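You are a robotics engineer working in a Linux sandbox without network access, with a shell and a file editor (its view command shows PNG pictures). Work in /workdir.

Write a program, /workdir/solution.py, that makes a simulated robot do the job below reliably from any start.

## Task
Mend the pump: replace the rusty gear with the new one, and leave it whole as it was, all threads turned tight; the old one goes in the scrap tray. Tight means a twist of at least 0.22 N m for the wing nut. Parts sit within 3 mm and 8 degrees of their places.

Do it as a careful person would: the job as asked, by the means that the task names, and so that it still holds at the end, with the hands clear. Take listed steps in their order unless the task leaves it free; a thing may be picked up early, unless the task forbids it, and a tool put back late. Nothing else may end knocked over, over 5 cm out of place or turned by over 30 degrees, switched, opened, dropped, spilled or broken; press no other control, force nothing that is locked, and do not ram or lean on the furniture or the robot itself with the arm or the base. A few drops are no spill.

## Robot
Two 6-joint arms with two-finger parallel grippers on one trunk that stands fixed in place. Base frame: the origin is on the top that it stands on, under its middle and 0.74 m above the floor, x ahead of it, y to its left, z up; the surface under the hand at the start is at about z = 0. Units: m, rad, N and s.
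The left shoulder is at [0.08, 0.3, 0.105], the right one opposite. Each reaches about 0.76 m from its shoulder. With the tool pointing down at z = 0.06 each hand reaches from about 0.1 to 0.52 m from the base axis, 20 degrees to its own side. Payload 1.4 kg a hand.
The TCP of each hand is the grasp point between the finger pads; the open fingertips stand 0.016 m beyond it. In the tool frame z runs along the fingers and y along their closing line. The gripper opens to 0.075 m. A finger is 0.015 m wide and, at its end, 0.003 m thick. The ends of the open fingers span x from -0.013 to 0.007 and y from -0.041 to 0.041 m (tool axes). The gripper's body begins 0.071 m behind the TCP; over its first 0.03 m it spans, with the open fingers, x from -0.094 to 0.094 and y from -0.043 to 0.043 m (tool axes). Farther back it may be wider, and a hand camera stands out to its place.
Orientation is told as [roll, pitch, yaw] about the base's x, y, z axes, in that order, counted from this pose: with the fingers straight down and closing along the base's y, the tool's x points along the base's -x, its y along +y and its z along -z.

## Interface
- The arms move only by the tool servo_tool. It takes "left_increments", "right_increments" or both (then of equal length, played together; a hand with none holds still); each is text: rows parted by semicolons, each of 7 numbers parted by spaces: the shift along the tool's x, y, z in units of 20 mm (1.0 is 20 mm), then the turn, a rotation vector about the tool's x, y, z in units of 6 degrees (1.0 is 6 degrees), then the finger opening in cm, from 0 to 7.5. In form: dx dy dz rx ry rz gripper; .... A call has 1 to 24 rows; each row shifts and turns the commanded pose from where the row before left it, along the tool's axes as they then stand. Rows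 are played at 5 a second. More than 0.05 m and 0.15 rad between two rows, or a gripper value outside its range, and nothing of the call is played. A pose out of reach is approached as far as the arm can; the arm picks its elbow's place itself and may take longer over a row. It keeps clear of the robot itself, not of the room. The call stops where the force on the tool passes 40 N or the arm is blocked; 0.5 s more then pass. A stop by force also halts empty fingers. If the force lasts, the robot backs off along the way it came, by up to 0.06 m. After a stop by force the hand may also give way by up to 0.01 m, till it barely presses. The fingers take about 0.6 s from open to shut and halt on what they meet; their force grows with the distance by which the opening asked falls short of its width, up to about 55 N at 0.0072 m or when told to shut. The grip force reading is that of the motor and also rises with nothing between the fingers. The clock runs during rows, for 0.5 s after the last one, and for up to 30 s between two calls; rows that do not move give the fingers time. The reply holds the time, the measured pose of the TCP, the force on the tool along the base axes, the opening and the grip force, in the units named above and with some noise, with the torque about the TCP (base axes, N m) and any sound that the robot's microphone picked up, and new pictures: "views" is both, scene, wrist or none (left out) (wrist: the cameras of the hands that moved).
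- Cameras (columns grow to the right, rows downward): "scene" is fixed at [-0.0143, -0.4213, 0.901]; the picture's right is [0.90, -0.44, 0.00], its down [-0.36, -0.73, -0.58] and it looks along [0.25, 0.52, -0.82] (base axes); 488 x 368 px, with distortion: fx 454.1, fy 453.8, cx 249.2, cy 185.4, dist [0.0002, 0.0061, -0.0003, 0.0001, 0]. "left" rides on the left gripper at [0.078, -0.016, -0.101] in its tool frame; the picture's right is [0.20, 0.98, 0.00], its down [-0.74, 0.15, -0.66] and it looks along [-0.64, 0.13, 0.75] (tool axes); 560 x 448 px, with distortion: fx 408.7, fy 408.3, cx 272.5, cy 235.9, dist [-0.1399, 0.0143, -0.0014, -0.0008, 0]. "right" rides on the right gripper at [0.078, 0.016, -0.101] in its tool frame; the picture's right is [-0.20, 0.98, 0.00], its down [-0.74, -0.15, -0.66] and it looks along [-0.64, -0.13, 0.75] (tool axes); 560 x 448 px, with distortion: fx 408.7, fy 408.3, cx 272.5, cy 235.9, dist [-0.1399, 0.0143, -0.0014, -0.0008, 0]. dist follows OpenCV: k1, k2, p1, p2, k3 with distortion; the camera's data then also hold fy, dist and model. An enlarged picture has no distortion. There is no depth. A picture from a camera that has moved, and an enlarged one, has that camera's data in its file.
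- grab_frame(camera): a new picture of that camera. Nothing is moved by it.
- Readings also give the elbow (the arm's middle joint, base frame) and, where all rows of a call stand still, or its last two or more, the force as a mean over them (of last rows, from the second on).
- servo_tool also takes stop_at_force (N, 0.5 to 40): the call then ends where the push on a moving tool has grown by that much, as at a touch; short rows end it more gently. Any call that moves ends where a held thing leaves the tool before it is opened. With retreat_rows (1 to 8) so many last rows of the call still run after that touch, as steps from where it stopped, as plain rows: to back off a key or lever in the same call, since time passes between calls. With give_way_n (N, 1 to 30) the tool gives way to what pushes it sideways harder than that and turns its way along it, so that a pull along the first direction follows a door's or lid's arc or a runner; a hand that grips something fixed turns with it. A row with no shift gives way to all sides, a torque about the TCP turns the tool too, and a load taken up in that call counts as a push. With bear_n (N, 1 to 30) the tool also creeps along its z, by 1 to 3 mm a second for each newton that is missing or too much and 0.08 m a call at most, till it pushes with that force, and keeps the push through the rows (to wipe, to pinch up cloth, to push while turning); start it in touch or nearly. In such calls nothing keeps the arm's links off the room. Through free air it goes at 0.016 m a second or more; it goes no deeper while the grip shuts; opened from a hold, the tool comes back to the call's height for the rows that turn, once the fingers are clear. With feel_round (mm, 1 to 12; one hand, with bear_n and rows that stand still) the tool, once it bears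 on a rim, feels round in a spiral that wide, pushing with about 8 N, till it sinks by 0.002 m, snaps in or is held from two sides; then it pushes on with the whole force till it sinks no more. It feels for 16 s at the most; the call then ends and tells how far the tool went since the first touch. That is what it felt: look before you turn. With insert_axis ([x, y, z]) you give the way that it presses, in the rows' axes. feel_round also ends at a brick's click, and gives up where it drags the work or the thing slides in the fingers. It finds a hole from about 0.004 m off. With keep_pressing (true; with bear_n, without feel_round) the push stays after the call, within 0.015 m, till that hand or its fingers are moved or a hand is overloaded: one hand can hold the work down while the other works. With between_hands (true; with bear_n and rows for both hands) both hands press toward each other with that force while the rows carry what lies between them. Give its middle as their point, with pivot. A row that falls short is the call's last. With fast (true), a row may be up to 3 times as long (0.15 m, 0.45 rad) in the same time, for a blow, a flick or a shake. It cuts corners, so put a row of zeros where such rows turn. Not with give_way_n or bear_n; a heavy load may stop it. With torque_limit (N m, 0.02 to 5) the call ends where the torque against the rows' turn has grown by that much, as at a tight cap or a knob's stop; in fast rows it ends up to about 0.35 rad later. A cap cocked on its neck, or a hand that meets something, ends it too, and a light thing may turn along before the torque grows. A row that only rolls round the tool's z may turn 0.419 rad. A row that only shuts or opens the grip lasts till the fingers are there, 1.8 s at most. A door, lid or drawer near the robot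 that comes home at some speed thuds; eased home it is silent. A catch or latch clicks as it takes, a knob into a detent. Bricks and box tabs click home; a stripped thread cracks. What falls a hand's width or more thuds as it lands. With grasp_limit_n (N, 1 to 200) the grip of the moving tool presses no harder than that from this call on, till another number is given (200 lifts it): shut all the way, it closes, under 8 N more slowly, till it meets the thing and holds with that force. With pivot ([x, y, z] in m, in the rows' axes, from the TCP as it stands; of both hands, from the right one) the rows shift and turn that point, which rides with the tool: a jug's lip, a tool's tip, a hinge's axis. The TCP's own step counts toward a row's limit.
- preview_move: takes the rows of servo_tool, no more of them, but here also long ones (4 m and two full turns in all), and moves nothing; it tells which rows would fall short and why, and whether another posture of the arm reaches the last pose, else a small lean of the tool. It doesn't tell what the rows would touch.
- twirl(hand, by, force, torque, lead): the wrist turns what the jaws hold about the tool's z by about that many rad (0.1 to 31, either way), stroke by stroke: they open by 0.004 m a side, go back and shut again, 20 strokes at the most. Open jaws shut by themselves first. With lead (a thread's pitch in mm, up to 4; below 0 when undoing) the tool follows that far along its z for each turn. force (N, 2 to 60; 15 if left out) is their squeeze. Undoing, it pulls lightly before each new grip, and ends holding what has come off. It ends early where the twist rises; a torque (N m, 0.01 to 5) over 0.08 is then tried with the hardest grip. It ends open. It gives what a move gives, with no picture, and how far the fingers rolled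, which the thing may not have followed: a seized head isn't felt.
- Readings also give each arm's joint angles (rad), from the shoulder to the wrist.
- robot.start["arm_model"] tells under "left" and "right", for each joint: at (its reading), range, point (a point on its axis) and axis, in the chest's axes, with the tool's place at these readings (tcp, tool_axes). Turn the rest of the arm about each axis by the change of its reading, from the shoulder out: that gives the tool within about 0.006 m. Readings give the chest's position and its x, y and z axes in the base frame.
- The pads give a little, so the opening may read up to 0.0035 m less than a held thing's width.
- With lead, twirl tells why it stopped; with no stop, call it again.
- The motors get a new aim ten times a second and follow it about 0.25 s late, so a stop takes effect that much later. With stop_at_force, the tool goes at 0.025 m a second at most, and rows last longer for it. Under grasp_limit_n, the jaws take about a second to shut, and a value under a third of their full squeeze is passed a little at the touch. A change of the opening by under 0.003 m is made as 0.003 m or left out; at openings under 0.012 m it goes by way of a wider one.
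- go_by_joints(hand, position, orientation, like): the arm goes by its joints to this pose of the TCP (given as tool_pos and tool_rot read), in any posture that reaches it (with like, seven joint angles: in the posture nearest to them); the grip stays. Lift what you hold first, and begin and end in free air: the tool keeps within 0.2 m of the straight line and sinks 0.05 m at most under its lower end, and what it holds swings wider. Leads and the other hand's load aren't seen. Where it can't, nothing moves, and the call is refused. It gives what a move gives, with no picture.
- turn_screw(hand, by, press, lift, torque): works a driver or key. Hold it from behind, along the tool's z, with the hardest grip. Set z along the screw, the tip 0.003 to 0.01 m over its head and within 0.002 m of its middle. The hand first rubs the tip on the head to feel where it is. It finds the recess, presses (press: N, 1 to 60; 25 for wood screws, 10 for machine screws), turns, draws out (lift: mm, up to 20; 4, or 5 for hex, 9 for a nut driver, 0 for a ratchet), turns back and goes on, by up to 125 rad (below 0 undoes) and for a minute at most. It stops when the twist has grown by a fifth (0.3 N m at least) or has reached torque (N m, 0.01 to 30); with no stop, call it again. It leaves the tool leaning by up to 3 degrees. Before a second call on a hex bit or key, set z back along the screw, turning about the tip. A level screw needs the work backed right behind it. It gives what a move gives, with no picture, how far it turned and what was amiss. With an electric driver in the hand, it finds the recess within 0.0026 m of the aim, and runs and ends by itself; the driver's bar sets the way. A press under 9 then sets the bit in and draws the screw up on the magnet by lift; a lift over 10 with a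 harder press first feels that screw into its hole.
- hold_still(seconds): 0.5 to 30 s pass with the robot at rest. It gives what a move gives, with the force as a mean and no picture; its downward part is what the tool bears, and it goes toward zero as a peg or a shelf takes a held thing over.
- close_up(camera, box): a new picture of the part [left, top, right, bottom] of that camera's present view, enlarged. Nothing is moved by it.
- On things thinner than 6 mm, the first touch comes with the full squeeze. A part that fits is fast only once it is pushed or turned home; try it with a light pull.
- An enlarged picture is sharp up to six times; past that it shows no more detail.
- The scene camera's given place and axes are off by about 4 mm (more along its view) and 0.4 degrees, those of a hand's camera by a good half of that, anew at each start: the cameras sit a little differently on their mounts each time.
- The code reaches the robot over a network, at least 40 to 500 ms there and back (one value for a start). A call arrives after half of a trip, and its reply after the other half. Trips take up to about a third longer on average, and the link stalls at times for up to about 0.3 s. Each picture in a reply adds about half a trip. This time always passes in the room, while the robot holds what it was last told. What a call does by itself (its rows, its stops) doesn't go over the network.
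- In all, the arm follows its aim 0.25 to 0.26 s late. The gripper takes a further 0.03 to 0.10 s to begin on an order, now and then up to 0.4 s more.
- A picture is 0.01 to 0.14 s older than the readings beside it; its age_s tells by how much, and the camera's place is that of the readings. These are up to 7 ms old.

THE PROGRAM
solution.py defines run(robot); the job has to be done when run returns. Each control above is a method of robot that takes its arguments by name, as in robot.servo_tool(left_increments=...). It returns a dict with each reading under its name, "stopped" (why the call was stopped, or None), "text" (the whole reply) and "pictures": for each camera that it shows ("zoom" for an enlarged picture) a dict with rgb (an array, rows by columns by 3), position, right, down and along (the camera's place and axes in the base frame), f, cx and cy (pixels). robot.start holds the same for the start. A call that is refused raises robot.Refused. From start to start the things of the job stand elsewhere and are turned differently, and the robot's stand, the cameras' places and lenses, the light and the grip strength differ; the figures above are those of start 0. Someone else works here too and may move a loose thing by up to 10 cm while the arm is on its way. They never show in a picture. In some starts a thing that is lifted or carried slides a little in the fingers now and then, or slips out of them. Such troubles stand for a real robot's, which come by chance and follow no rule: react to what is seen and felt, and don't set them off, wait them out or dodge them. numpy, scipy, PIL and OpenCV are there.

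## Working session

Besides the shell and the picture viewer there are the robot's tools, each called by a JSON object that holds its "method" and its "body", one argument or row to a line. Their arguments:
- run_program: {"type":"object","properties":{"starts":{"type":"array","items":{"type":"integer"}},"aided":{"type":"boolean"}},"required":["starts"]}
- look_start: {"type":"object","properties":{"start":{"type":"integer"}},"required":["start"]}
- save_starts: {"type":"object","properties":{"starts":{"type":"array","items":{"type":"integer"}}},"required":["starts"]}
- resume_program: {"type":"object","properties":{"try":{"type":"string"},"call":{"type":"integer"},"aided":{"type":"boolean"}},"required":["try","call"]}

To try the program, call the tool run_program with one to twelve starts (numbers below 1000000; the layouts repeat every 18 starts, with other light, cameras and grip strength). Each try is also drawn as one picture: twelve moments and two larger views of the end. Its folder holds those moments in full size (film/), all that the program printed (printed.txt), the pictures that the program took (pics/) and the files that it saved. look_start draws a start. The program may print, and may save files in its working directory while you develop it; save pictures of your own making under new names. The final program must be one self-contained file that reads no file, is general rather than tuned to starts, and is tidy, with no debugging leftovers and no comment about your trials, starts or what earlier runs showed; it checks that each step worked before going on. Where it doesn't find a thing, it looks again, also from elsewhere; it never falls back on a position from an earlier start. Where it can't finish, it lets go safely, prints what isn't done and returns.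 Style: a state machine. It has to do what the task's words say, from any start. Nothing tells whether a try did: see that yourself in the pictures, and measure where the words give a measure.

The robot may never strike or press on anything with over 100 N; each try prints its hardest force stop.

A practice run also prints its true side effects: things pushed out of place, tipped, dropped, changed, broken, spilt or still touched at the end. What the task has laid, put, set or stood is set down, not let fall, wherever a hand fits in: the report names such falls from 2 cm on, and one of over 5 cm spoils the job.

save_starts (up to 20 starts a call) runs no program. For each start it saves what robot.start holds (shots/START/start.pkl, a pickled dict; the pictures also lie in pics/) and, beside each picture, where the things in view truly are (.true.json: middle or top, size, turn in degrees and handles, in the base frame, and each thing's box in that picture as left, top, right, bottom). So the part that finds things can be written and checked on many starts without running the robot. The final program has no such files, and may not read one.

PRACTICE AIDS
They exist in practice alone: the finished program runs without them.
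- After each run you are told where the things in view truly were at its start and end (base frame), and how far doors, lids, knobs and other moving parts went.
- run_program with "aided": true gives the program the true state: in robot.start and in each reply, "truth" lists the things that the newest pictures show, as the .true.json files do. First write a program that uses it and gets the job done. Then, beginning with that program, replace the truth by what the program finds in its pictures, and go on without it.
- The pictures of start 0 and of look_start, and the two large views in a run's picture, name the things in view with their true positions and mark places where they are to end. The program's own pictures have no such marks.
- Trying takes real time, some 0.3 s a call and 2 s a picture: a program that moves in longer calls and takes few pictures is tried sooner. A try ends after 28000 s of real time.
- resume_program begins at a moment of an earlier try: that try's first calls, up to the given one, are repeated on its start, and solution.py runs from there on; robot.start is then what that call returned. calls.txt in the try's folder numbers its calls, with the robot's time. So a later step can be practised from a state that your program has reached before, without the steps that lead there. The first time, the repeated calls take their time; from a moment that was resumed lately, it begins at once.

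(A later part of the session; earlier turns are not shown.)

```bash
cd /workdir && cat src/g_bench.py
```

```text
# ---------------------------------------------------------------- the bench: what is where, and how to move it

class Relief:
    """How high things stand over the table, grown by several margins."""
    MARGINS = np.array([2, 4, 8, 14, 22]) * MM

    def __init__(self, heights):
        self.heights, self.bare = heights, depth_in(heights == 0)
        self.levels = np.stack([grown(heights, margin) + margin for margin in self.MARGINS], -1)
        self.levels[..., -1] = np.maximum(self.levels[..., -1], 42 * MM)

    def clearance(self, points):
        """The widest margin that these points keep; 0 if they keep none."""
        return np.r_[0, self.MARGINS][(points[:, 2:] > self.levels[cells(points)]).all(0).sum()]


class Move:
    """A part to be taken by a hand with a grip, and put at a place in a pose like rest, for the onward hand."""

    def __init__(self, part, hand, hold, grip, place='table', rest=np.eye(4)):
        self.part, self.hand, self.hold, self.grip = part, hand, hold, grip
        self.place, self.rest, self.onward, self.attitude = place, rest, hand, rest @ grip
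        self.goal, self.cost = None, np.inf

    def allows(self, rest):
        """Whether the hand comes from above and keeps off the table while it holds the part in this pose."""
        tool = rest @ self.grip
        from_above = tool[2, 2] < -0.4 and abs(tool[2, 1]) < 0.4
        return from_above and apply(tool, hand_shell(self.hold.opening))[:, 2].min() > 2.5 * MM

    def rightings(self, pose):
        """Poses in which to let go of a part taken from this one so that it ends more upright, each with its cost."""
        part = self.part
        for number, rest in enumerate(part.rests[:max(part.rest_at(pose), 1)]):
            axis = unit(np.cross(UP, (rest @ self.grip)[:3, 2]))
            tips = np.arange(6 * DEG, part.tip + DEG, 6 * DEG) if lies(pose) and not number else []
            for tip, tipped in [(0, rest), *((tip, part.standing(turn(axis * tip))) for tip in tips)]:
                if self.allows(tipped):
                    yield 6 * tip + 4 * (number > 0), tipped
                    break


def gear(name, colour, model, lying=None):
    holds = [Hold(12, 22, (0, 0, 53)), Hold(12, 25, (0, 0, 54), 6),
             Hold(35, 52, (0, 0, 29), 9), Hold(35, 44, (0, 0, 29), 3)]
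    tumbles = [about_y(tilt * DEG) @ about_z(TOOTH / 2) for tilt in (90, 114, 61, 180)]
    return Part(name, model, (colour, 34, 32, TOOTH), (IDLER, 17.4, 37.4, 63), holds, tumbles, lying=lying)


def wear_plate():
    holds = [Hold(56, 75, (0, 0, 6.8)), *(Hold(56, 68, (x, 0, 6.8)) for x in (0, -25, 25, -50, 50))]
    return Part('wear plate', plate_model(), (ORANGE, 100, 8, np.pi), (0, 55, 103, 109), holds, sag=4)


def cover():
    holds = [Hold(56, 75, (0, 0, 9)), Hold(56, 75, (0, 0, 11), 6),
             *(Hold(56, 68, (x, 0, 15)) for x in (0, -25, 25, -50, 50)),
             *(Hold(22, 44, (0, y, 11), 5, about_x(np.pi / 2)) for y in (-21, 21))]
    tumbles = [about(angle * DEG) for about in (about_y, about_x) for angle in (-90, 90)] + [about_x(np.pi)]
    return Part('cover', cover_model(), (ALLOY, 100, 22, 2 * np.pi), (0, 63, 103, 109), holds, tumbles,
                lying=tumbled_cover_model(), tip=6, sag=5)


def washer(x):
    holds = [Hold(22, 40, (0, 0, 6.8)), Hold(22, 30, (0, 0, 4), 4)]
    glossy = washer_model((62, 62, 74), (25, 25, 30), stress=(0.7, 1.9, 1.5))
    return Part('washer', washer_model(BLACK), ((46, 46, 57), 22, 6, 0), (x, 85, 103, 109), holds, [about_y(np.pi / 2)],
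                loose=glossy, tip=42)


def wing_nut(x):
    holds = [Hold(16, 48, (0, 0, 7)), Hold(16, 26, (0, 0, 7)),
             *(Hold(37.5, 50, (0, 0, 15.5), 5, about_z(yaw * DEG), grounded=True) for yaw in (70, 90, 110))]
    tumbles = [about_x(tilt * DEG) @ about_z(roll * DEG) for tilt, roll in ((90, -20), (90, 20), (118, 0))]
    return Part('wing nut', nut_model(), (BRASS, 24, 10, np.pi), (x, 93, 103, 109), holds, tumbles, tip=42)


class Bench:
    DEAD_END = 9

    def __init__(self, hands):
        self.hands = hands
        self.old = gear('rusty gear', RUST, gear_model(RUST, (75, 38, 12)))
        self.new = gear('new gear', GREY, gear_model(GREY, MIRRORED, stress=(0.7, 1.5, 1.5), mirrors=True),
                        gear_model((140, 135, 137), stress=(0.25, 3, 2)))
        self.plate, self.cover = wear_plate(), cover()
        self.washers, self.nuts = list(map(washer, STUDS)), list(map(wing_nut, STUDS))
        self.new.place = 'table'
        self.stack = [self.plate, self.cover, *self.washers, *self.nuts]
        self.parts = [self.old, self.new, *self.stack]
        self.tight = set()
        self.tray = Thing('scrap tray', tray_model(), (YELLOW, 120, 20, np.pi))
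        self.casing = body_model()
        self.pump = Thing('pump', self.landmark(), (RED, 110, 35, 2 * np.pi))
        self.leaflet = Thing('leaflet', leaflet_model(), (PAPER, 260, 130, 2 * np.pi))
        self.mesh = 0.0
        self.free = np.zeros(GRID.shape[:2], bool)

    def firm(self):
        """The parts on the pump that look the same each time."""
        return [part for part in self.stack if part not in self.nuts and part.place == 'pump' and not self.proud(part)]

    def proud(self, part):
        """Whether a part on the pump stands higher than its seat."""
        return part.pose is not None and (part.pose - part.seat)[2, 3] > 3 * MM

    def landmark(self):
        return self.casing + [prism.moved(part.seat) for part in self.firm() for prism in part.model]

    def bodies(self, *without):
        """Models and poses of all that is known."""
        known = [(thing.model_at(thing.pose), thing.pose) for thing in (self.leaflet, self.tray, *self.parts)
                 if thing.pose is not None and thing not in without]
        return known + ([] if self.pump in without or self.pump.pose is None else [(self.casing, self.pump.pose)])

    def seat(self, part):
        return self.pump.pose @ part.seat

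    def sight(self, hand):
        """Set a hand's errors right by its view of the pump."""
        return hand.sight(self.landmark(), self.pump.pose, self.bodies(self.pump, *self.firm()))

    def note_table(self, view):
        scan = Scan(view, self.bodies())
        self.free |= scan.read(scan.table, GRID)

    def spot_on_pump(self, part, view):
        """Fit a part over its seat, at whatever height and turn it has there."""
        others = [(model, shifted(pose, -UP * 2 * MM)) for model, pose in self.bodies(part)]
        seat, tries, doubt = self.seat(part), [], spread((0.7, 0.7, 2), (0.5, 0.5, 8))
        turns = np.arange(0, part.period, 12 * DEG) if part.spins else [0.0]
        for angle, height in itertools.product(turns, np.arange(0, part.entry - seat[2, 3], 7 * MM)):
            poses = [seat @ flat(0, 0, height + z * MM, angle) for z in range(-3, 4)]
            tries += zip(Outline(view, part.model, poses[3], others, 260).scores(poses, 2), poses)
        tries.sort(key=lambda found: -found[0])
        starts = [pose for _, pose in tries[:2]] + [part.pose] * (part.place == 'pump')
        fits = [refine(view, part.model, start, doubt, part.middle, others, (8, 5, 3, 2.5)) for start in starts]
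        return max((fit for fit in fits if (fit.pose - seat)[2, 3] > -2 * MM), key=lambda fit: fit.evidence,
                   default=Fit(seat, 0.0, 0, np.eye(6)))

    def find(self, thing, views):
        """Look for a thing: on its seat if it was last near that, else first where it was and on open table."""
        likely = 0.15 + 0.85 * (thing is self.tray or depth_in(grown(self.free, 15 * MM) > 0) > 15 * MM)
        likely = likely + np.any([near(pose[:3, 3], 0.13) for pose in thing.failures], 0)
        likely = likely * (heights_of(self.bodies(self.pump, self.tray, *self.parts)) < 20 * MM)
        if thing is not self.tray and any(norm((pose - self.seat(thing))[:2, 3]) < 50 * MM for pose in thing.failures):
            fit = max((self.spot_on_pump(thing, view) for view in views), key=lambda fit: fit.evidence)
            if thing.shown_by(fit):
                thing.pose, thing.place = flat(*self.seat(thing)[:2, 3], fit.pose[2, 3], yaw_of(fit.pose)), 'pump'
                return True
        if thing is self.old and any(map(self.shows_scrap, views)):
            thing.pose, thing.place = shifted(self.tray.pose, UP * 4 * MM), 'tray'
            return True
        thing.pose = thing.seek(views, self.bodies(thing), likely)
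        if thing.pose is None:
            return False
        if thing is self.plate and thing.failures and thing.pose[:3, 0] @ thing.failures[0][:3, 0] < 0:
            thing.pose = thing.pose @ flat(0, 0, 0, np.pi)
        return True

    def shows_scrap(self, view):
        """Whether there is a patch of rust in the tray."""
        if self.tray.pose is None:
            return False
        scan = Scan(view, self.bodies(self.tray, self.old))
        rusty = (np.abs(scan.tones - self.old.colour) < (0.9, 0.1, 0.3)).all(-1)
        inside = (np.abs(apply(inv(self.tray.pose), GRID)[..., :2]) < (0.07, 0.05)).all(-1)
        return scan.read(rusty, GRID[inside] + UP * 30 * MM).sum() * CELL ** 2 > (18 * MM) ** 2

    def find_leaflet(self, views):
        """The leaflet is tall and easily brushed. Look for it behind the pump, where it faces the robot."""
        front = self.pump.pose @ flat(0, 0, 0, np.pi * (self.pump.pose[:3, 1] @ self.pump.pose[:3, 3] < 0))
        others, turns, doubt = self.bodies(self.leaflet), np.arange(-20, 21, 4) * DEG, spread((15, 15, 3), (1, 1, 5))
        fits = [self.leaflet.spot(view, front @ flat(aside, 0.25), others, 0.07, turns, doubt)
                for view in views for aside in (-0.1, 0, 0.1)]
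        fit = max(fits, key=lambda fit: fit.evidence)
        self.leaflet.pose = fit.pose if fit.score > 0.36 and fit.edges > 150 else None

    def strays(self):
        """The loose parts that lie or lean on other things, the highest first."""
        heights = {part: apply(part.pose, part.middle)[2] - apply(part.resting(part.pose), part.middle)[2]
                   for part in self.parts if part.place == 'table'}
        return [part for part in sorted(heights, key=heights.get, reverse=True) if heights[part] > 3 * MM]

    def relief(self, *without):
        """Known things as they are. Where the table was never seen, something stands that is taller the wider it is."""
        standing = [part for part in self.parts if part.place == 'hand']
        self.free |= grown(heights_of(self.bodies(*standing)), 12 * MM) > 0
        depth = depth_in(grown(depth_in(~self.free) > 10 * MM, 15 * MM) > 0)
        robot = [([solid(disc(0, 0, 50), 0, 80, BLACK), solid(disc(0, 0, 44), 0, 500, BLACK)], np.eye(4))]
        robot += [([solid(disc(0, 0, 94), 0, 130, BLACK)], frame(hand.chain.base)) for hand in self.hands]
        unknown = np.where(depth > 0, np.clip(2.2 * depth - 30 * MM, 30 * MM, 0.3), 0)
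        return Relief(np.maximum(heights_of(self.bodies(*without, *standing) + robot), unknown))

    # ---- planning

    def way_out(self, move, pose, place):
        """The tool's poses from where a part stands at that place till it is clear of it."""
        part = move.part
        rise = {'pump': part.clear + 3 * MM - pose[2, 3], 'tray': 45 * MM, 'table': 25 * MM}[place]
        poses = [pose @ move.grip, shifted(pose, UP * (rise + part.sag)) @ move.grip]
        if place == 'pump' and part in self.nuts:
            first = move.hand.chain.bearing(pose[:3, 3]) - heading(poses[0])
            poses[1:] = [nudged(poses[0], np.r_[UP * z, UP * (first + angle * DEG)], pose[:3, 3])
                         for angle, z in ((-90, 8 * MM), (-45, 8 * MM), (0, 8 * MM), (45, 8 * MM), (90, rise))]
            eased = [move.hand.within_reach(pose, 9, 0) for pose in poses]
            poses = [pose if other is None else other for pose, other in zip(poses, eased)]
        return poses

    def strain(self, move, pose, place, relief):
        """How awkward it is to take or put a part at this pose; inf if it can't be done."""
        poses, points = self.way_out(move, pose, place), hand_shell(move.hold.thickness + 7 * MM, move.hold.opening)
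        angles, points = move.hand.angles_for(poses[0]), apply(poses[0], points)
        bottom = apply(pose, move.part.shell)[:, 2].min()
        points[:, 2] += max(-bottom, 0)
        if move.part.place == 'hand':
            points[:, 2] += np.clip(bottom + 3 * MM - points[:, 2].min(), 0, 8 * MM)
        if move.hand.chain.slack(angles) < ROOM or not all(map(relief.clearance, (points, move.hand.bulk(angles)))):
            return np.inf
        room, roomy = move.hand.room(*poses), relief.clearance(points + UP * (points[:, 2:] < 45 * MM) * 22 * MM)
        lean, cramp = np.pi - min(map(tilt_of, poses)), 5 * MM / max(roomy, MM)
        if place == 'pump' and move.part in self.nuts:
            cramp = 20 * max(norm((pose[:3, 3] - move.hand.chain.base)[:2]) - 0.36, 0)
        shyness = move.hand.shyness(angles)
        if room < ROOM or (place == 'table' and shyness > 0.7):
            return np.inf
        return 0.04 / room + 3 * lean + 0.2 * angles[5] ** 2 + cramp + 4 * shyness

    def sequels(self, move, relief):
        """Moves, each with its cost, that may follow one to the table: those that right the part, or else fit it.

        None if the part can be fitted with the grip that it is put down with, or however it is turned.
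        """
        part, seat = move.part, self.seat(move.part)
        if part.rest_at(move.rest):
            moves = [Move(part, hand, hold, grip)
                     for _, hold, grip in part.grips(move.rest, part.holds[1:5]) for hand in self.hands]
            return [(cost, other)
                    for other in moves if other.allows(move.rest) for cost, _ in other.rightings(move.rest)]
        fits = move.hold is part.holds[0] and self.strain(move, seat, 'pump', relief) < np.inf
        if fits or part.round or part.spins:
            return None
        moves = [Move(part, hand, hold, grip)
                 for _, hold, grip in list(part.grips(seat, part.holds[:1]))[::2] for hand in self.hands]
        return [(0, other) for other in moves if self.strain(other, seat, 'pump', relief) < np.inf]

    def strain_to_go_on(self, sequels, pose, relief):
        """How awkward it is to take a part from this pose with the best of these sequels."""
        return min([self.DEAD_END] + [cost + self.strain(move, pose, 'table', relief) for cost, move in sequels])

    def spots(self, move, relief):
        """Places for a part, each with its cost, the cheapest first."""
        part = move.part
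        if move.place == 'pump':
            return [(0.0, self.seat(part)[:3, 3])]
        if move.place == 'tray':
            return [(abs(x) * 10, apply(self.tray.pose, (x, 0, 4 * MM))) for x in (0, -0.025, 0.025)]
        points = GRID[::8, ::8][relief.bare[::8, ::8] > 28 * MM + np.ptp(part.shell[:, 1]) / 2]
        costs = 2 * np.linalg.norm(points - part.pose[:3, 3] * (1, 1, 0), axis=1)
        for hand in (move.hand, move.onward):
            out = points - hand.chain.base
            costs += 8 * np.maximum(np.abs(np.linalg.norm(out, axis=1) - 0.28) - 0.06, 0)
            costs += 20 * np.maximum(0.06 - out[:, 0], 0)
        for place in part.visited:
            costs += 1.5 * (np.linalg.norm(points - place, axis=1) < 50 * MM)
        order = np.argsort(costs)
        return [(costs[i], points[i]) for i in np.r_[order[:60], order[60:540:8]]]

    def poses_at(self, move, point):
        """A part's poses at a point that leave the hand turned this way or that."""
        part, bearing = move.part, move.hand.chain.bearing(point)
        facing = bearing - heading(move.rest @ move.grip)
        if move.place != 'pump':
            yaws = facing + np.arange(-105, 106, 35) * DEG
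        elif part in self.nuts:
            yaws = [facing + np.pi / 2]
        elif part.round:
            yaws = facing + np.arange(-108, 109, 18) * DEG
            yaws = self.meshing(yaws) if part is self.new else yaws
        else:
            yaws = [yaw_of(self.pump.pose)]
        return [frame(point, about_z(yaw)) @ move.rest for yaw in yaws]

    def meshing(self, yaw):
        """The nearest turn at which the new gear's teeth stand as the old one's did."""
        return yaw + wrap(self.mesh - yaw, TOOTH)

    def aim(self, move, relief):
        """Choose where a move is to end; tells whether there is such a place."""
        part, move.goal, move.cost, found = move.part, None, np.inf, 0
        sequels = self.sequels(move, relief) if move.place == 'table' else None
        for cost, point in self.spots(move, relief):
            poses = [pose for pose in self.poses_at(move, point)
                     if move.place != 'table' or relief.bare[cells(apply(pose, part.shell))].min() > 26 * MM]
            costs = [cost + self.strain(move, pose, move.place, relief) for pose in poses]
            if sequels is not None:
                costs = [cost + (cost < move.cost and self.strain_to_go_on(sequels, pose, relief))
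                         for cost, pose in zip(costs, poses)]
            if min(costs, default=np.inf) < move.cost:
                move.goal, move.cost = poses[int(np.argmin(costs))], min(costs)
            found += move.goal is not None
            if found > (5 if move.cost < self.DEAD_END or part.rest_at(move.rest) else 20):
                break
        return move.goal is not None

    def aim_aside(self, move, relief):
        """Choose a place on the table for a held part: as it was to rest, else with the hand as planned or as it is."""
        move.place = 'table'
        for pose in (move.rest, move.attitude @ inv(move.grip), move.part.pose):
            move.rest = move.part.standing(pose[:3, :3])
            if self.aim(move, relief):
                return True
        return False

    def picks(self, part, holds, relief):
        """The easiest move of each kind that takes a part from where it is, with its cost."""
        picks = {}
        for hand, (kind, hold, grip) in itertools.product(self.hands, part.grips(part.pose, holds)):
            move = Move(part, hand, hold, grip)
            cost = self.strain(move, part.pose, part.place, relief) + 0.1 * holds.index(hold)
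            cost += 3 * sum(norm(gap(part.pose @ grip, tool)[3:]) < 20 * DEG for tool in part.foiled)
            if cost < picks.get((hand, kind), (np.inf,))[0]:
                points = apply(grip, hand_shell(hold.thickness + 2 * MM))
                if all(prism.clearance(points).min() > 0 for prism in part.model):
                    picks[hand, kind] = cost, move
        return sorted(picks.values(), key=lambda pick: pick[0])

    def endings(self, pick, place):
        """Where and how a part that is taken so may be put on its way to a place, each with its cost."""
        part = pick.part
        as_it_is = part.standing(part.resting(part.pose)[:3, :3]) if lies(part.pose) else np.eye(4)
        if place == 'tray' or pick.hold is part.holds[0]:
            yield 0, place, as_it_is
        for cost, rest in pick.rightings(part.pose):
            yield 10 + cost, 'table', rest
        if lies(part.pose) and pick.allows(as_it_is):
            yield 21, 'table', as_it_is

    def futile(self, move):
        """Whether a move only takes a part from where it was put down to another place from which it can't go on."""
        part = move.part
        was_put = any(norm((part.pose[:3, 3] - place)[:2]) < 20 * MM for place in part.visited[-1:])
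        return was_put and move.cost > self.DEAD_END and part.rest_at(move.rest) == part.rest_at(part.pose)

    def plan(self, part, place):
        """The least awkward move that brings a part to a place or, if none does, nearer to it by way of the table."""
        relief, target = self.relief(part), (self.tray.pose if place == 'tray' else self.seat(part))[:3, 3]
        for holds in [part.holds[:1]] * (not lies(part.pose)) + [part.holds[1:]] * (part.place != 'pump'):
            options = [(cost + extra, Move(part, pick.hand, pick.hold, pick.grip, *ending))
                       for cost, pick in self.picks(part, holds, relief)
                       for extra, *ending in self.endings(pick, place)]
            best, least, patience = None, np.inf, 16
            for cost, move in sorted(options, key=lambda option: option[0]):
                if place == 'tight':
                    return move
                if move.place != place:
                    move.onward = min(self.hands, key=lambda hand: norm(target - hand.chain.base))
                if cost < least - 0.3 and self.aim(move, relief) and cost + move.cost < least:
                    if move.place == place or not self.futile(move):
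                        best, least = move, cost + move.cost
                patience -= best is not None
                if patience < 0:
                    break
            if best:
                return best
        return None

    def make_room(self, part):
        """A move that takes another loose part out of the way of this one, if there is any."""
        outline = apply(part.pose, part.shell[::5])[:, :2]
        gaps = {other: cdist(outline, apply(other.pose, other.shell[::5])[:, :2]).min()
                for other in self.parts if other.place == 'table' and other is not part}
        for other in sorted(gaps, key=gaps.get):
            if gaps[other] < 22 * MM or (gaps[other] < 0.1 and self.picks(part, part.holds, self.relief(part, other))):
                move = self.plan(other, 'table')
                if move:
                    return move
        return None

    def shoves(self, part, relief):
        """Ways to give a loose part more room: the gain, where the fingertips go, their way, and whether they drag.

        What stands on edge may be pushed near its top, so that it tips over; what is flat may be dragged by its top.
        """
        points, middle = apply(part.pose, part.shell), apply(part.pose, part.middle)
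        floor, top = max(points[:, 2].min(), 0), points[:, 2].max()
        levels = [floor] + [top - 18 * MM] * int(lies(part.pose) and top > floor + 45 * MM)
        handles = apply(part.pose, [hold.place[:3, 3] for hold in part.holds]) * (1, 1, 0)
        handles[:, 2] = heights_of([(part.model, part.pose)])[cells(handles)]
        airy = depth_in(relief.heights < 70 * MM)

        def room(shift):
            under = cells(points + shift)
            return (np.minimum(relief.bare[under], 60 * MM) + 0.2 * np.minimum(airy[under], 0.15)).mean()

        def grippable(pose):
            return any(self.strain(Move(part, hand, hold, grip), pose, 'table', relief) < np.inf
                       for _, hold, grip in list(part.grips(pose, part.holds))[::1 + 6 * part.round]
                       for hand in self.hands)

        def jammed(shift):
            return (relief.heights[cells(points + shift)] > points[:, 2] + 2 * MM).mean()

        for yaw, length in itertools.product(np.arange(0, 360, 15) * DEG, (40 * MM, 90 * MM)):
            R = about_z(yaw)
            way = R[:, 0] * length
            if max(jammed(way * share) for share in np.linspace(0.1, 1, 10)) > jammed(0) + 0.02:
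                continue
            gain = room(way) - room(0) - 0.04 * length + 20 * MM * grippable(shifted(part.pose, way))
            for level, share in itertools.product(levels, (0.5, 0.3, 0.7, 0.12, 0.88)):
                along, across, _ = (points[np.abs(points[:, 2] - level - 7 * MM) < 10 * MM] @ R).T
                aside = across.min() + share * np.ptp(across)
                back = along[np.abs(across - aside) < 7 * MM].min(initial=along.max())
                knack = 0.06 * np.ptp(across) * (level > floor) - 0.02 * abs(share - 0.5)
                yield gain + knack, R @ (back - 12 * MM, aside, level), way, False
            for handle in handles if not part.spins and abs(part.pose[2, 2]) > 0.8 else ():
                yield gain + 0.1 * (handle - middle) @ R[:, 0] - 8 * MM, handle, way, True

    def plan_shove(self, part):
        """A hand, its pose, its way and whether it drags, for giving a loose part more room; None if there is none."""
        relief, whole, shut, best, most = self.relief(part), self.relief(), hand_shell(0.0), None, -15 * MM
        yaws, tips = np.arange(0, 360, 30) * DEG, flat(0, 0, -FINGER[0][0] * MM)
        slants = np.array([(0, 0), (18, 0), (-18, 0), (34, 0), (0, 22), (0, -22), (48, 0)]) * DEG
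        for gain, place, way, drags in sorted(self.shoves(part, relief), key=lambda shove: -shove[0]):
            if gain < most or any(norm((place - other)[:2]) < 20 * MM for other in part.barred):
                continue
            for hand, yaw, (lean, aside) in itertools.product(self.hands, yaws, slants):
                slant = abs(lean) + 2 * abs(aside)
                start = tool_pose(place + UP * (3 + 6 * abs(np.sin(lean))) * MM, yaw, lean)
                start = start @ frame(R=about_x(aside)) @ tips
                room = hand.room(start, shifted(start, way), shifted(start, UP * 30 * MM))
                merit = gain - (0.3 / max(room, ROOM) + 4 * slant + 8 * norm(place - hand.chain.base)) * MM
                if room > ROOM and merit > most:
                    points = np.vstack([apply(start, shut), hand.bulk(hand.angles_for(start))])
                    if whole.clearance(points) and all(relief.clearance(points + way * k / 10) for k in range(1, 11)):
                        best, most = (hand, start, way, drags), merit
        return best


class Route:
    """The search for a short way that leaves room for a hand; points lie on the hand and on what it holds."""
    DEAREST, GIRTH = 25.0, 0.12

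    def __init__(self, hand, relief, points):
        self.hand, self.relief, self.points = hand, relief, points

    def kept(self, angles):
        points = np.vstack([apply(self.hand.pose_at(angles), self.points), self.hand.bulk(angles)])
        return max(self.relief.clearance(points), 0.5 * MM)

    def stops(self, angles, other):
        """Postures by which to leave or reach this one: above it, beside it, and drawn back with either roll."""
        hand, pose = self.hand, self.hand.pose_at(angles)
        shifts = [UP * z for z in (15, 35, 60, 100)]
        shifts += [about_z(yaw * DEG) @ (45, 0, z) for yaw in range(0, 360, 45) for z in (0, 35)]
        poses = [hand.within_reach(shifted(pose, shift * MM), inward=0) for shift in shifts]
        drawn = [hand.withdrawn(angles, height, reach)
                 for height in (0.12, 0.17, 0.22) for reach in (np.inf, 0.27, 0.17)]
        drawn += [np.r_[posture[:5], other[5]] for posture in drawn]
        return [hand.angles_for(pose) for pose in poses if pose is not None] + drawn

    def leg(self, start, end):
        """The cost of going evenly between two postures, and rows for it: the less room, the dearer and slower.

        A hand that has no room at the start may go some way before it gets any.
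        """
        share, cost, rows, trapped = 0.0, 0.0, [], True
        while share < 1 and cost < self.DEAREST:
            angles = start + (end - start) * share
            motion = self.hand.chain.forward(angles)[1] @ (end - start)
            speed, spin = np.linalg.norm(motion.reshape(2, 3), axis=1) + 1e-9
            kept, length = self.kept(angles), speed + self.GIRTH * spin
            trapped &= kept < MM
            kept = 1.2 * MM if trapped else kept
            step = min(max(1.2 * kept, 3 * MM) / length, 0.12 / max(spin, np.abs(end - start).max()), 1.000001 - share)
            share, cost = share + step, cost + step * length * (Relief.MARGINS[-1] / kept) ** 2
            rows.append(start + (end - start) * min(share, 1))
        return cost + 0.02, rows + [end]

    def rows(self, end):
        """Joint angles for the rows that lead to this posture; None if there is no way."""
        stops = [self.hand.aimed, end]
        for stop in self.stops(*stops) + self.stops(*stops[::-1]):
            if self.kept(stop) > 3 * MM and min(norm(stop - other) for other in stops) > 0.02:
                stops.append(stop)
        poses = np.array([self.hand.pose_at(stop) for stop in stops])
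        cramp = np.array([2 * Relief.MARGINS[-1] ** 2 / self.kept(stop) for stop in stops]) - 0.03
        lengths = cdist(poses[:, :3, 3], poses[:, :3, 3]) + self.GIRTH * cdist(stops, stops, 'chebyshev')
        costs, legs = 1.3 * lengths + cramp + cramp[:, None], {}
        while True:
            totals, before = dijkstra(costs, indices=0, return_predecessors=True)
            if totals[1] >= self.DEAREST:
                return None
            way = [(before[1], 1)]
            while way[0][0] != 0:
                way.insert(0, (before[way[0][0]], way[0][0]))
            if all(leg in legs for leg in way):
                return [angles for leg in way for angles in legs[leg]]
            for a, b in set(way) - set(legs):
                costs[a, b], legs[a, b] = self.leg(stops[a], stops[b])
```

```bash
cd /workdir && cat src/h_job.py
```

```text
# ---------------------------------------------------------------- the job

# Postures as Hand.posture takes them, and for each round of a search how far beyond the place and how turned to look.
OUTLOOKS = [(45, 0.22, 0.26, 88, 24), (-15, 0.22, 0.21, 88, 12), (15, 0.18, 0.2, -22, 12), (-30, 0.18, 0.2, -66, 12),
            (-45, 0.14, 0.2, -88, 24)]
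SEARCHES = [[(0, 0), (0, 60), (0, -60)], [(0.09, 100), (0.09, -100), (-0.1, 0)]]
PARKED = (30, 0.17, 0.18, 0, 5)
THREAD, TIGHT = 7.5 * MM, 0.34


class Setback(Exception):
    """A step did not work; the text says how."""


class NoWay(Setback):
    """A hand can't get to a pose, and has not moved."""


def screwed(pose, angle):
    """A nut's pose after it is turned so far on its thread."""
    return pose @ flat(0, 0, PITCH * angle / (2 * np.pi), angle)


class Job:
    """The state machine. A state is a method that does one step, checks it and returns the next state."""

    def __init__(self, robot):
        self.robot = robot
        self.hands = [Hand(robot, side) for side in ('right', 'left')]
        self.bench = Bench(self.hands)
        self.move = self.push = self.part = self.hand = self.sought = None
        self.setbacks, self.in_a_row = collections.Counter(), 0
        self.given_up, self.last_tries = False, 4

    def run(self):
        state, budget = self.survey, 500
        while state:
            budget -= 1
            self.given_up |= budget < 0
            try:
                state = state()
            except Exception as setback:  # a refused call or a sum that fails is a setback like any other
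                state = self.weigh(setback)

    def weigh(self, setback):
        """The state that follows a setback."""
        print(f'{self.part.name if self.part else "pump"}: {setback}')
        self.setbacks[self.part] += 1
        self.in_a_row += 1
        self.given_up |= self.in_a_row > 15 or self.setbacks[self.part] > 30
        if self.given_up:
            self.last_tries -= 1
            if self.last_tries < 0:
                return self.abandon if self.last_tries == -1 else self.report
        return self.recover

    # ---- motions and looks

    @property
    def holding(self):
        return self.part is not None and self.part.place == 'hand'

    def gripped(self):
        return abs(self.hand.width - self.move.hold.thickness + MM) < 3.5 * MM

    def check(self, stopped=None):
        """After a motion: it ran to its end, and a part that was in the hand still is."""
        if self.holding:
            self.part.pose = self.hand.pose @ inv(self.move.grip)
            if not self.gripped():
                raise Setback('it slipped out of the fingers')
        if stopped:
            raise Setback(stopped)

    def swing(self, hand, posture, look=True):
        """Go between postures that lie high over the table."""
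        hand.regain()
        self.check(hand.play([(angles, 0) for angles in hand.sweep(hand.aimed, posture)], look))

    def travel(self, hand, pose, opening=None, look=True):
        """Go clear of everything to a pose, or as near to it as the arm reaches."""
        hand.regain()
        relief, width, steps = self.bench.relief(), round(hand.width + 2 * MM, 3), []
        if opening is not None and abs(opening - hand.width) > 3 * MM:
            swept, rise = apply(hand.goal, hand_shell(width, opening)), 0.0
            while relief.clearance(swept + UP * rise) < 4 * MM and rise < 60 * MM:
                rise += 10 * MM
            if rise:
                self.check(hand.move(shifted(hand.goal, UP * rise), stride=10 * MM))
            width, steps = opening + 2 * MM, [(None, opening)] * 2
        points = hand_shell(width)
        if self.holding and hand is self.hand:
            points = np.vstack([points, apply(inv(self.move.grip), self.part.shell)])
        end = hand.within_reach(pose)
        way = end is not None and Route(hand, relief, points).rows(hand.angles_for(end))
        if not way:
            hand.dead_ends += [hand.angles_for(end)] if end is not None else []
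            raise NoWay('the hand has no clear way')
        self.check(hand.play(steps + [(angles, opening) for angles in way], look))

    def park(self, hand):
        if norm(hand.aimed - hand.posture(*PARKED)) > 0.15:
            self.travel(hand, hand.pose_at(hand.posture(*PARKED)), 0, look=False)

    def park_other(self):
        self.park(*(hand for hand in self.hands if hand is not self.hand))

    def scene(self):
        return View(self.robot.grab_frame(camera='scene')['pictures']['scene'])

    def look_round(self):
        """Both hands look over the table and at the pump. Gives their views."""
        pump, shots, seen = self.bench.pump, [], 0
        for hand in self.hands:
            outward = np.sign(hand.chain.base[1]) / DEG
            bearing = hand.chain.bearing(hand.read[:3, 3]) * outward
            self.swing(hand, hand.posture(bearing, 0.22, 0.19, 0, 11), look=False)
            for outlook in OUTLOOKS:
                self.swing(hand, hand.posture(*outlook))
                shots.append((hand, hand.snapshot()))
            if pump.pose is None:
                found = pump.seek([hand.view(shot) for hand, shot in shots], [], doubt=spread((15, 15, 10), (4, 4, 8)))
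                pump.pose = None if found is None else pump.resting(found)
            if pump.pose is not None:
                place = pump.pose[:3, 3]
                bearing, reach = hand.chain.bearing(place) * outward, norm(place - hand.chain.base)
                for aside, back, *rest in ((0, 0.06, 0.2, 0, 15), (8, 0.04, 0.19, -50, 20), (-8, 0.04, 0.19, 50, 20),
                                           (0, 0.1, 0.17, 0, 5)):
                    posture = hand.posture(bearing + aside, min(reach - back, 0.33), *rest)
                    if hand.chain.slack(posture) > 0:
                        self.swing(hand, posture)
                        seen += self.bench.sight(hand)
                        shots.append((hand, hand.snapshot()))
            self.swing(hand, hand.withdrawn(hand.aimed, 0.18, 0.18), look=False)
            self.swing(hand, hand.posture(*PARKED), look=False)
        if seen < 2:
            raise Setback('the hands do not see the pump')
        views = [hand.view(shot) for hand, shot in shots]
        for view in views:
            self.bench.note_table(view)
        return views

    def sight(self):
        seen = self.bench.sight(self.hand)
        self.check()
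        return seen

    def regard(self, span):
        """Look at the part of the move where it should be, and set its pose right; tells whether it is there."""
        part, bench, before = self.part, self.bench, self.part.pose
        if part.place == 'pump':
            if not self.sight() and span > 10 * MM:
                raise Setback('the hand does not see the pump')
            fit = bench.spot_on_pump(part, self.hand.view())
            if fit.holds:
                rise, angle = (fit.pose - before)[2, 3], wrap(yaw_of(fit.pose) - yaw_of(before), part.period or 1)
                part.pose = before @ flat(0, 0, rise * (abs(rise) > 2.5 * MM), angle * part.spins)
        else:
            reversible = lies(before) if part is bench.new else part is bench.cover and not lies(before)
            turns = [0] + [-12, 12] * bool(part.period or lies(before)) + [180] * (reversible and span > 10 * MM)
            fit = part.spot(self.hand.view(), before, bench.bodies(part), span, np.multiply(turns, DEG))
            part.pose = fit.pose if fit.holds else before
        if part.round and not lies(part.pose):
            self.move.grip = flat(0, 0, 0, yaw_of(inv(part.pose) @ before)) @ self.move.grip
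        return fit.holds

    def regard_in_hand(self):
        """Measure how the part sits between the fingers, where it may have slid."""
        part, move, hand = self.part, self.move, self.hand
        view, pose, axes = hand.view(), hand.pose @ inv(move.grip), hand.pose[:3, :3]
        model, others, pivot = part.model_at(pose), self.bench.bodies(part), apply(move.grip, move.hold.touch)
        spin = spread(0, (0, 0, 6 * part.spins), pose[:3, :3])
        slight = spread((1, 0.4, 1), (0.5, 0.8, 0.5), axes) + spin
        wide = spread((4, 0.4, 4), (0.5, 8, 0.5), axes) + spin
        snug = max((refine(view, model, pose @ flat(0, 0, 0, angle * DEG), slight, pivot, others, (6, 4, 2.5, 2.5))
                    for angle in ((0, -14, 14) if part.spins else (0,))), key=lambda fit: fit.score)
        tipped = [nudged(snug.pose, np.r_[0, 0, 0, axes[:, 1] * angle * DEG], apply(snug.pose, pivot))
                  for angle in range(-16, 17, 4)]
        starts = sorted((slide(view, model, start, 10 * MM, others, pivot, axes.T[[0, 2]]) for start in tipped),
                        key=lambda found: -found[1])
        loose = max((refine(view, model, start, wide, pivot, others, prior=snug.pose) for start, _ in starts[:2]),
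                    key=lambda fit: fit.score)
        fit = loose if loose.score > snug.score + 0.07 else snug
        if fit.holds:
            move.grip = inv(fit.pose) @ hand.pose
        self.check()

    def rise(self, height, force=10):
        """Draw straight up, as far as the arm reaches; tells whether nothing held it back."""
        end = self.hand.within_reach(shifted(self.hand.goal, UP * height), inward=0)
        return end is not None and self.hand.press(end, force) < 6 * MM

    def let_go(self):
        """Open the fingers and lift them off the part."""
        hand, part = self.hand, self.part
        hand.bear(0)
        hand.grip(max(self.move.hold.opening, hand.width))
        top = apply(part.pose, part.shell)[:, 2].max() if part.pose is not None else 30 * MM
        height = np.clip(top + 12 * MM - apply(hand.pose, hand_shell(WIDE))[:, 2].min(), 25 * MM, 95 * MM)
        end = hand.within_reach(shifted(hand.goal, UP * height))
        self.check(end is not None and hand.move(end, stride=8 * MM, look=True))

    # ---- turning a nut

    def swivel(self):
        """How far the hand is turned from the middle of its stroke."""
        return wrap(heading(self.hand.goal) - self.hand.chain.bearing(self.part.pose[:3, 3]))

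    def stroke(self, end, stride, push=0.0, rest=0, **options):
        """Turn the held nut till the hand is swivelled so far; tells whether the twist stopped it."""
        nut, hand, start = self.part, self.hand, self.swivel()
        angles = np.linspace(0, end - start, int(abs(end - start) / stride) + 2)[1:]
        steps = hand.steps(shifted(screwed(nut.pose, angle), -UP * push) @ self.move.grip for angle in angles)
        stopped = hand.play(steps + [(None, None)] * rest, **options)
        nut.pose = screwed(nut.pose, self.swivel() - start)
        if (stopped and 'torque' not in stopped) or not self.gripped():
            raise Setback(stopped or 'the fingers lost their hold')
        return bool(stopped)

    def regrip(self, way, look=False):
        """Let go of the nut, swivel the hand by half a turn and take hold again."""
        nut, hand, move = self.part, self.hand, self.move
        poses = [nut.pose @ flat(0, 0, 0, way * angle) @ move.grip for angle in np.linspace(0, np.pi, 10)[1:]]
        steps = [(None, move.hold.opening)] * 2 + hand.steps(poses)
        nut.pose = nut.pose @ flat(0, 0, 0, np.pi)
        if look:
            self.check(hand.play(steps, look, fast=True))
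            self.sight()
            hand.settle(poses[-1], 1.2 * MM)
        self.check(hand.play(([] if look else steps + [(None, None)]) + [(None, move.hold.shut)] * 2, fast=True))
        if not self.gripped():
            raise Setback('the fingers missed it')

    def comes_off(self):
        """Try the held nut with a light pull; if it stays, stop pulling."""
        hand, here, low = self.hand, self.hand.goal, self.hand.pose[2, 3]
        hand.press(shifted(here, UP * 10 * MM), 4)
        if not self.gripped():
            raise Setback('the fingers lost their hold')
        if hand.pose[2, 3] - low > 6 * MM:
            return True
        self.check(hand.move(here))
        return False

    # ---- the states

    def survey(self):
        """Find the pump, set the arms right by it, and see what else is on the table."""
        bench = self.bench
        scene = self.scene()
        found = bench.pump.seek([scene], [])
        bench.pump.pose = None if found is None or self.setbacks[None] % 2 else bench.pump.resting(found)
        views = self.look_round()
        for part in (bench.old, *bench.stack):
            part.pose = bench.seat(part)
        bench.find_leaflet([scene, self.scene()])
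        for thing in (bench.tray, bench.new):
            bench.find(thing, views)
        return self.choose

    def steps_left(self):
        """What is still to be done, in order: each a part and where it is to go."""
        bench, steps = self.bench, []
        if bench.old.place == 'pump':
            if bench.new.pose is not None and lies(bench.new.pose):
                steps.append((bench.new, 'pump'))
            steps += [(part, 'table') for part in reversed(bench.stack) if part.place == 'pump']
        if bench.old.place != 'tray':
            steps.append((bench.old, 'tray'))
        for part in (bench.new, *bench.stack):
            if part.place != 'pump':
                steps.append((part, 'pump'))
            elif part in bench.nuts and part not in bench.tight:
                steps.append((part, 'tight'))
            elif bench.proud(part):
                steps.append((part, 'table'))
        return steps

    def choose(self):
        """Plan the next move."""
        steps, bench = self.steps_left(), self.bench
        if self.given_up or not steps:
            return self.finish
        self.part, place = steps[0]
        for thing in bench.parts + [bench.tray] * (bench.old.place != 'tray'):
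            if thing.pose is None:
                self.part, self.sought = self.part if thing is bench.tray else thing, thing
                return self.search
        errands = [(part, place if part is self.part else 'table') for part in bench.strays()] + steps[:1]
        move = next(filter(None, itertools.starmap(bench.plan, errands)), None) or bench.make_room(self.part)
        if (move is None or len(self.part.foiled) > 2) and self.part.place == 'table':
            self.push = bench.plan_shove(self.part)
            if self.push:
                self.move, self.hand = None, self.push[0]
                return self.shove
        if move is None:
            self.move = None
            raise Setback('no hand can move it')
        self.move, self.part, self.hand = move, move.part, move.hand
        return self.approach

    def search(self):
        """Look for something that is not where it was: round that place first, then everywhere."""
        thing, bench, hand, views = self.sought, self.bench, self.hand, []
        found = self.carry if self.holding else self.choose
        places = [np.r_[pose[:2, 3], 35 * MM] for pose in thing.failures[::-max(len(thing.failures) - 1, 1)]]
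        places[1:] = [other for other in places[1:] if norm(other - places[0]) > 0.06]
        for place, looks in itertools.product(places, SEARCHES):
            self.park_other()
            bearing = hand.chain.bearing(place)
            for beyond, yaw in looks:
                with contextlib.suppress(NoWay):
                    pose = hand.facing(place + about_z(bearing) @ (beyond, 0, 0), bearing + yaw * DEG, 0.145)
                    self.travel(hand, pose, None if self.holding else 0)
                    self.sight()
                    views.append(hand.view())
            if views and bench.find(thing, views):
                return found
        if self.holding:
            self.move.place = 'table'
            return self.carry
        for hand in self.hands:
            self.park(hand)
        if bench.find(thing, self.look_round()) or bench.find(thing, [self.scene()]):
            return found
        self.in_a_row, thing.failures = self.in_a_row + 3, []
        raise Setback(f'the {thing.name} is nowhere to be seen')

    def miss(self, thing):
        """Note that a thing is not where it was thought to be."""
        thing.lose()
        raise Setback(f'the {thing.name} is not where it was')

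    def shove(self):
        """Push or drag a part that can't be gripped where it lies out on to open table."""
        part, (hand, start, way, drags) = self.part, self.push
        part.barred.append(apply(start, PADS))
        self.park_other()
        self.travel(hand, shifted(start, UP * 30 * MM), 0)
        self.sight()
        hand.settle(shifted(start, UP * 30 * MM), 1.5 * MM)
        short = hand.press(shifted(start, -UP * 10 * MM), 6)
        if short > (15 + 7 * drags) * MM:
            hand.regain()
            self.rise(25 * MM)
            raise Setback('the fingers do not get at it')
        if drags:
            hand.grip(None, 4, bear_n=15)
            hand.move(shifted(hand.goal, way), stride=4 * MM, bear_n=15)
        else:
            start = shifted(start, UP * max(short - 5.5 * MM, 0))
            hand.settle(start, MM)
            hand.press(shifted(start, way), 9)
        gone = (hand.pose - start)[:3, 3] * (1, 1, 0)
        if not drags:
            hand.move(shifted(hand.goal, -unit(way) * 12 * MM))
        self.rise(35 * MM)
        part.pose = shifted(part.pose, gone + UP * 20 * MM)
        if norm(gone) > 20 * MM:
            part.foiled, part.barred = [], []
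        part.lose()
        raise Setback('it had to be pushed')

    def approach(self):
        """Bring the open hand over the part, looking at it on the way."""
        part, move, planned = self.part, self.move, self.part.pose
        self.park_other()
        for span in [11 * MM] if part.place == 'pump' else [22 * MM, 11 * MM]:
            pose = shifted(part.pose @ move.grip, UP * 30 * MM)
            if span > 20 * MM:
                touch = apply(part.pose @ move.grip, move.hold.touch)
                top = apply(part.pose, part.shell)[:, 2].max()
                pose = self.hand.facing(touch, heading(pose), max(top - touch[2] + 0.05, 0.095))
            self.travel(self.hand, pose, move.hold.opening)
            must_show = self.setbacks[part] if part.place == 'pump' else span > 20 * MM or not lies(planned)
            if not self.regard(span) and must_show:
                self.miss(part)
            turned = (lies(planned) or not part.round) and norm(gap(planned, part.pose)[3:]) > 1
            if turned or norm((part.pose - planned)[:3, 3]) > 12 * MM:
                return self.choose
        return self.take

    def take(self):
        """Go down round the part and shut the fingers on it."""
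        part, move, hand = self.part, self.move, self.hand
        above = hand.within_reach(shifted(part.pose @ move.grip, UP * 30 * MM))
        if above is not None:
            hand.settle(above, 1.5 * MM)
        if hand.press(part.pose @ move.grip, 8) > 7 * MM:
            raise Setback('the fingers met something on the way down')
        hand.settle(part.pose @ move.grip, 1.5 * MM)
        if not self.regard(6 * MM) and part.place != 'pump' and not self.in_a_row and not lies(part.pose):
            raise Setback('it is not seen between the fingers')
        hand.settle(part.pose @ move.grip)
        if move.hold.grounded and lies(part.pose):
            hand.press(shifted(hand.goal, -UP * 12 * MM), 4)
            hand.move(shifted(hand.goal, -UP * 2 * MM))
        self.check(hand.grip(move.hold.shut))
        if not self.gripped():
            raise Setback('the fingers missed it')
        if part.place == 'pump' and part in self.bench.nuts:
            return self.tighten if move.place == 'tight' else self.unscrew
        if part is self.bench.old and part.place == 'pump':
            self.bench.mesh = yaw_of(part.pose)
        move.grip = move.hold.squared(inv(part.pose) @ hand.pose)
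        return self.lift

    def unscrew(self):
        """Turn the nut off, half a turn at a time."""
        nut = self.part
        for count in range(20):
            if self.swivel() < np.pi / 2:
                self.stroke(np.pi / 2, 0.3 if count > 1 else 0.135, fast=count > 1)
            if (nut.pose - nut.seat)[2, 3] > THREAD - 0.3 * PITCH and self.comes_off():
                nut.pose = self.hand.pose @ inv(self.move.grip)
                return self.lift
            self.regrip(-1, look=count == 0)
        raise Setback('it does not come off')

    def lift(self):
        """Draw the part straight up till it is clear."""
        part = self.part
        clear = self.bench.way_out(self.move, part.pose, part.place)[-1]
        part.place = 'hand'
        self.bench.tight.discard(part)
        self.hand.bear(part.sag)
        self.check(self.hand.move(clear, stride=4 * MM, look=True))
        self.regard_in_hand()
        return self.carry

    def carry(self):
        """Bring the part over where it is to go."""
        part, move, hand, bench = self.part, self.move, self.hand, self.bench
        if move.place == 'tray' and bench.tray.pose is None:
            self.sought = bench.tray
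            return self.search
        relief = bench.relief(part)
        if (self.given_up or not bench.aim(move, relief)) and not bench.aim_aside(move, relief):
            raise Setback('there is no room to put it down')
        over = bench.way_out(move, move.goal, move.place)[-1]
        if move.place == 'pump' and part in (bench.plate, bench.cover):
            across = bench.pump.pose[:3, 1]
            self.travel(hand, shifted(over, across * np.sign(across @ (hand.chain.base - over[:3, 3])) * 75 * MM))
            if not self.sight():
                raise Setback('the hand does not see the pump')
        self.travel(hand, over)
        if move.place == 'tray':
            fit = bench.tray.spot(hand.view(), bench.tray.resting(bench.tray.pose), bench.bodies(bench.tray), 20 * MM)
            if not fit.holds:
                self.miss(bench.tray)
            moved, bench.tray.pose = norm((fit.pose - bench.tray.pose)[:3, 3]), fit.pose
            if moved > 8 * MM:
                return self.carry
        return self.insert if move.place == 'pump' else self.set_down

    def set_down(self):
        """Lower the part till it touches the table or the tray."""
        move, hand = self.move, self.hand
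        facing = heading(move.goal @ move.grip)
        self.regard_in_hand()
        move.goal = frame(move.goal[:3, 3], about_z(facing - heading(move.goal @ move.grip)) @ move.goal[:3, :3])
        hand.settle(shifted(move.goal, UP * 25 * MM) @ move.grip, 2 * MM)
        short = hand.press(shifted(move.goal, -UP * 12 * MM) @ move.grip, 4)
        self.check()
        if short > 20 * MM:
            self.bench.free &= ~near(move.goal[:3, 3], 30 * MM)
            raise Setback('something is in the way of putting it down')
        return self.release

    def line_up(self, height):
        """Hold the part true over its seat, at that height."""
        part, move, hand = self.part, self.move, self.hand
        for _ in range(2):
            self.sight()
            self.regard_in_hand()
            if part is self.bench.new:
                move.goal = frame(move.goal[:3, 3], about_z(self.bench.meshing(yaw_of(move.goal))))
            pose = shifted(move.goal, UP * (height - move.goal[2, 3])) @ move.grip
            eased = hand.within_reach(pose, 10, 0, ROOM / 2)
            hand.settle(pose if eased is None else eased, 0.6 * MM, 4)
        self.check()

    def work_in(self):
        """The part bears on a rim or a tooth: twist it or feel round till it sinks."""
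        part, hand = self.part, self.hand
        if part is self.bench.new:
            here, centre, high = hand.goal, part.pose[:3, 3], part.pose[2, 3]
            self.check(hand.play(hand.steps(nudged(here, np.r_[-UP * 5 * MM, UP * 18 * DEG * np.sin(phase)], centre)
                                            for phase in np.linspace(0, 2 * np.pi, 23))))
            if high - part.pose[2, 3] > 3 * MM:
                return
        hand.grip(None, bear_n=10, feel_round=5, insert_axis=[float(x) for x in -hand.aim[2, :3]])
        self.check()

    def insert(self):
        """Lower the part on to its seat."""
        part, move, hand = self.part, self.move, self.hand
        self.line_up(part.entry + 6 * MM)
        if part in self.bench.nuts:
            return self.start_thread
        for attempt in range(4 if part is self.bench.new else 2):
            if attempt:
                self.work_in()
            short = hand.press(shifted(move.goal, -UP * 6 * MM) @ move.grip, 6)
            self.check()
            if short < 9 * MM:
                return self.release
        raise Setback('it does not go down to its seat')

    def start_thread(self):
        """Set the nut on its stud, and turn it under a light push till it holds."""
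        nut, move, hand = self.part, self.move, self.hand
        hand.press(shifted(move.goal, UP * (THREAD - 5 * MM)) @ move.grip, 4)
        self.check()
        if self.setbacks[nut] % 2:
            self.work_in()
        rest = flat(*move.goal[:2, 3], move.goal[2, 3] + THREAD, yaw_of(move.goal))
        move.grip = shifted(move.grip, UP * (nut.pose - rest)[2, 3])
        nut.pose = rest
        self.stroke(-np.pi / 2, 0.135, push=4 * MM)
        threaded = nut.pose
        hand.relax()
        if self.comes_off():
            raise Setback('the thread did not take')
        move.goal = threaded
        return self.release

    def tighten(self):
        """Run the nut down, then turn on in small steps till the twist exceeds that of the idle strokes by enough."""
        nut, hand, idle = self.part, self.hand, [0.07]
        for count in range(44):
            close = (nut.pose - nut.seat)[2, 3] < 2 * PITCH
            if self.swivel() <= -1.4:
                self.regrip(1, look=count < 2)
            elif self.stroke(-np.pi / 2, 0.135 if close else 0.3, fast=not close, torque_limit=0.15 if close else 0.25):
                twists = [0.0]
                while self.swivel() > -105 * DEG and len(twists) < 18:
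                    self.stroke(self.swivel() - 3 * DEG, 0.1, rest=3)
                    twists.append(hand.torque[2])
                    if np.mean(twists[-2:]) > min(np.median(idle), 0.15) + TIGHT:
                        self.bench.tight.add(nut)
                        self.move.goal = frame(self.bench.seat(nut)[:3, 3], nut.pose[:3, :3])
                        return self.release
            else:
                idle.append(hand.torque[2])
        raise Setback('it does not come tight')

    def release(self):
        """Let go of the part where it rests, and see that it stays there."""
        part, move, hand = self.part, self.move, self.hand
        hand.bear(0)
        hand.relax()
        self.check()
        on_pump = move.place in ('pump', 'tight')
        part.pose, part.place = (move.goal, 'pump') if on_pump else (part.resting(part.pose), move.place)
        part.visited += [part.pose[:3, 3] * (1, 1, 0)] * (part.place == 'table')
        self.let_go()
        hidden = part.place == 'table' and tilt_of(hand.pose) < 145 * DEG
        if not (self.regard(10 * MM) or hidden or (part.place == 'tray' and self.bench.shows_scrap(hand.view()))):
            self.miss(part)
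        self.in_a_row, part.failures, part.foiled, part.barred = 0, [], [], []
        return self.choose

    def recover(self):
        """Get clear after a setback, and go on from how things stand."""
        if self.part is None:
            return self.report if self.given_up else self.survey
        part = self.part
        if self.holding and not self.gripped():
            part.lose()
        if self.holding:
            on_pump = self.move.place == 'pump' and norm((part.pose - self.bench.seat(part))[:2, 3]) < 10 * MM
            self.rise(max((part.clear + 3 * MM if on_pump else 50 * MM) - part.pose[2, 3], 3 * MM))
            self.check()
            if self.setbacks[part] % 3 == 2:
                self.move.place = 'table'
            return self.carry
        if self.move is not None and self.move.part is part:
            self.let_go()
            if part.place == 'table' and part.pose is not None:
                part.foiled.append(part.pose @ self.move.grip)
        if part.place == 'table' and part.pose is not None and self.in_a_row % 2 == 0:
            part.lose()
        return self.choose

    def abandon(self):
        """Nothing else works: lower what is held on to whatever lies under it, and let go."""
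        if self.holding:
            self.hand.press(shifted(self.hand.goal, -UP * (self.part.pose[2, 3] + 5 * MM)), 4)
            self.hand.relax()
            self.part.place = 'table'
        if self.move is not None:
            self.let_go()
        return self.report

    def finish(self):
        """Take the hands clear."""
        for hand in self.hands:
            self.park(hand)
        return self.report

    def report(self):
        """Say what isn't done."""
        left = ', '.join(f'tighten the {part.name}' if place == 'tight' else f'bring the {part.name} to the {place}'
                         for part, place in self.steps_left())
        print(f'Not done: {left}.' if left else 'The pump is mended, and the rusty gear is in the scrap tray.')


def run(robot):
    Job(robot).run()
```

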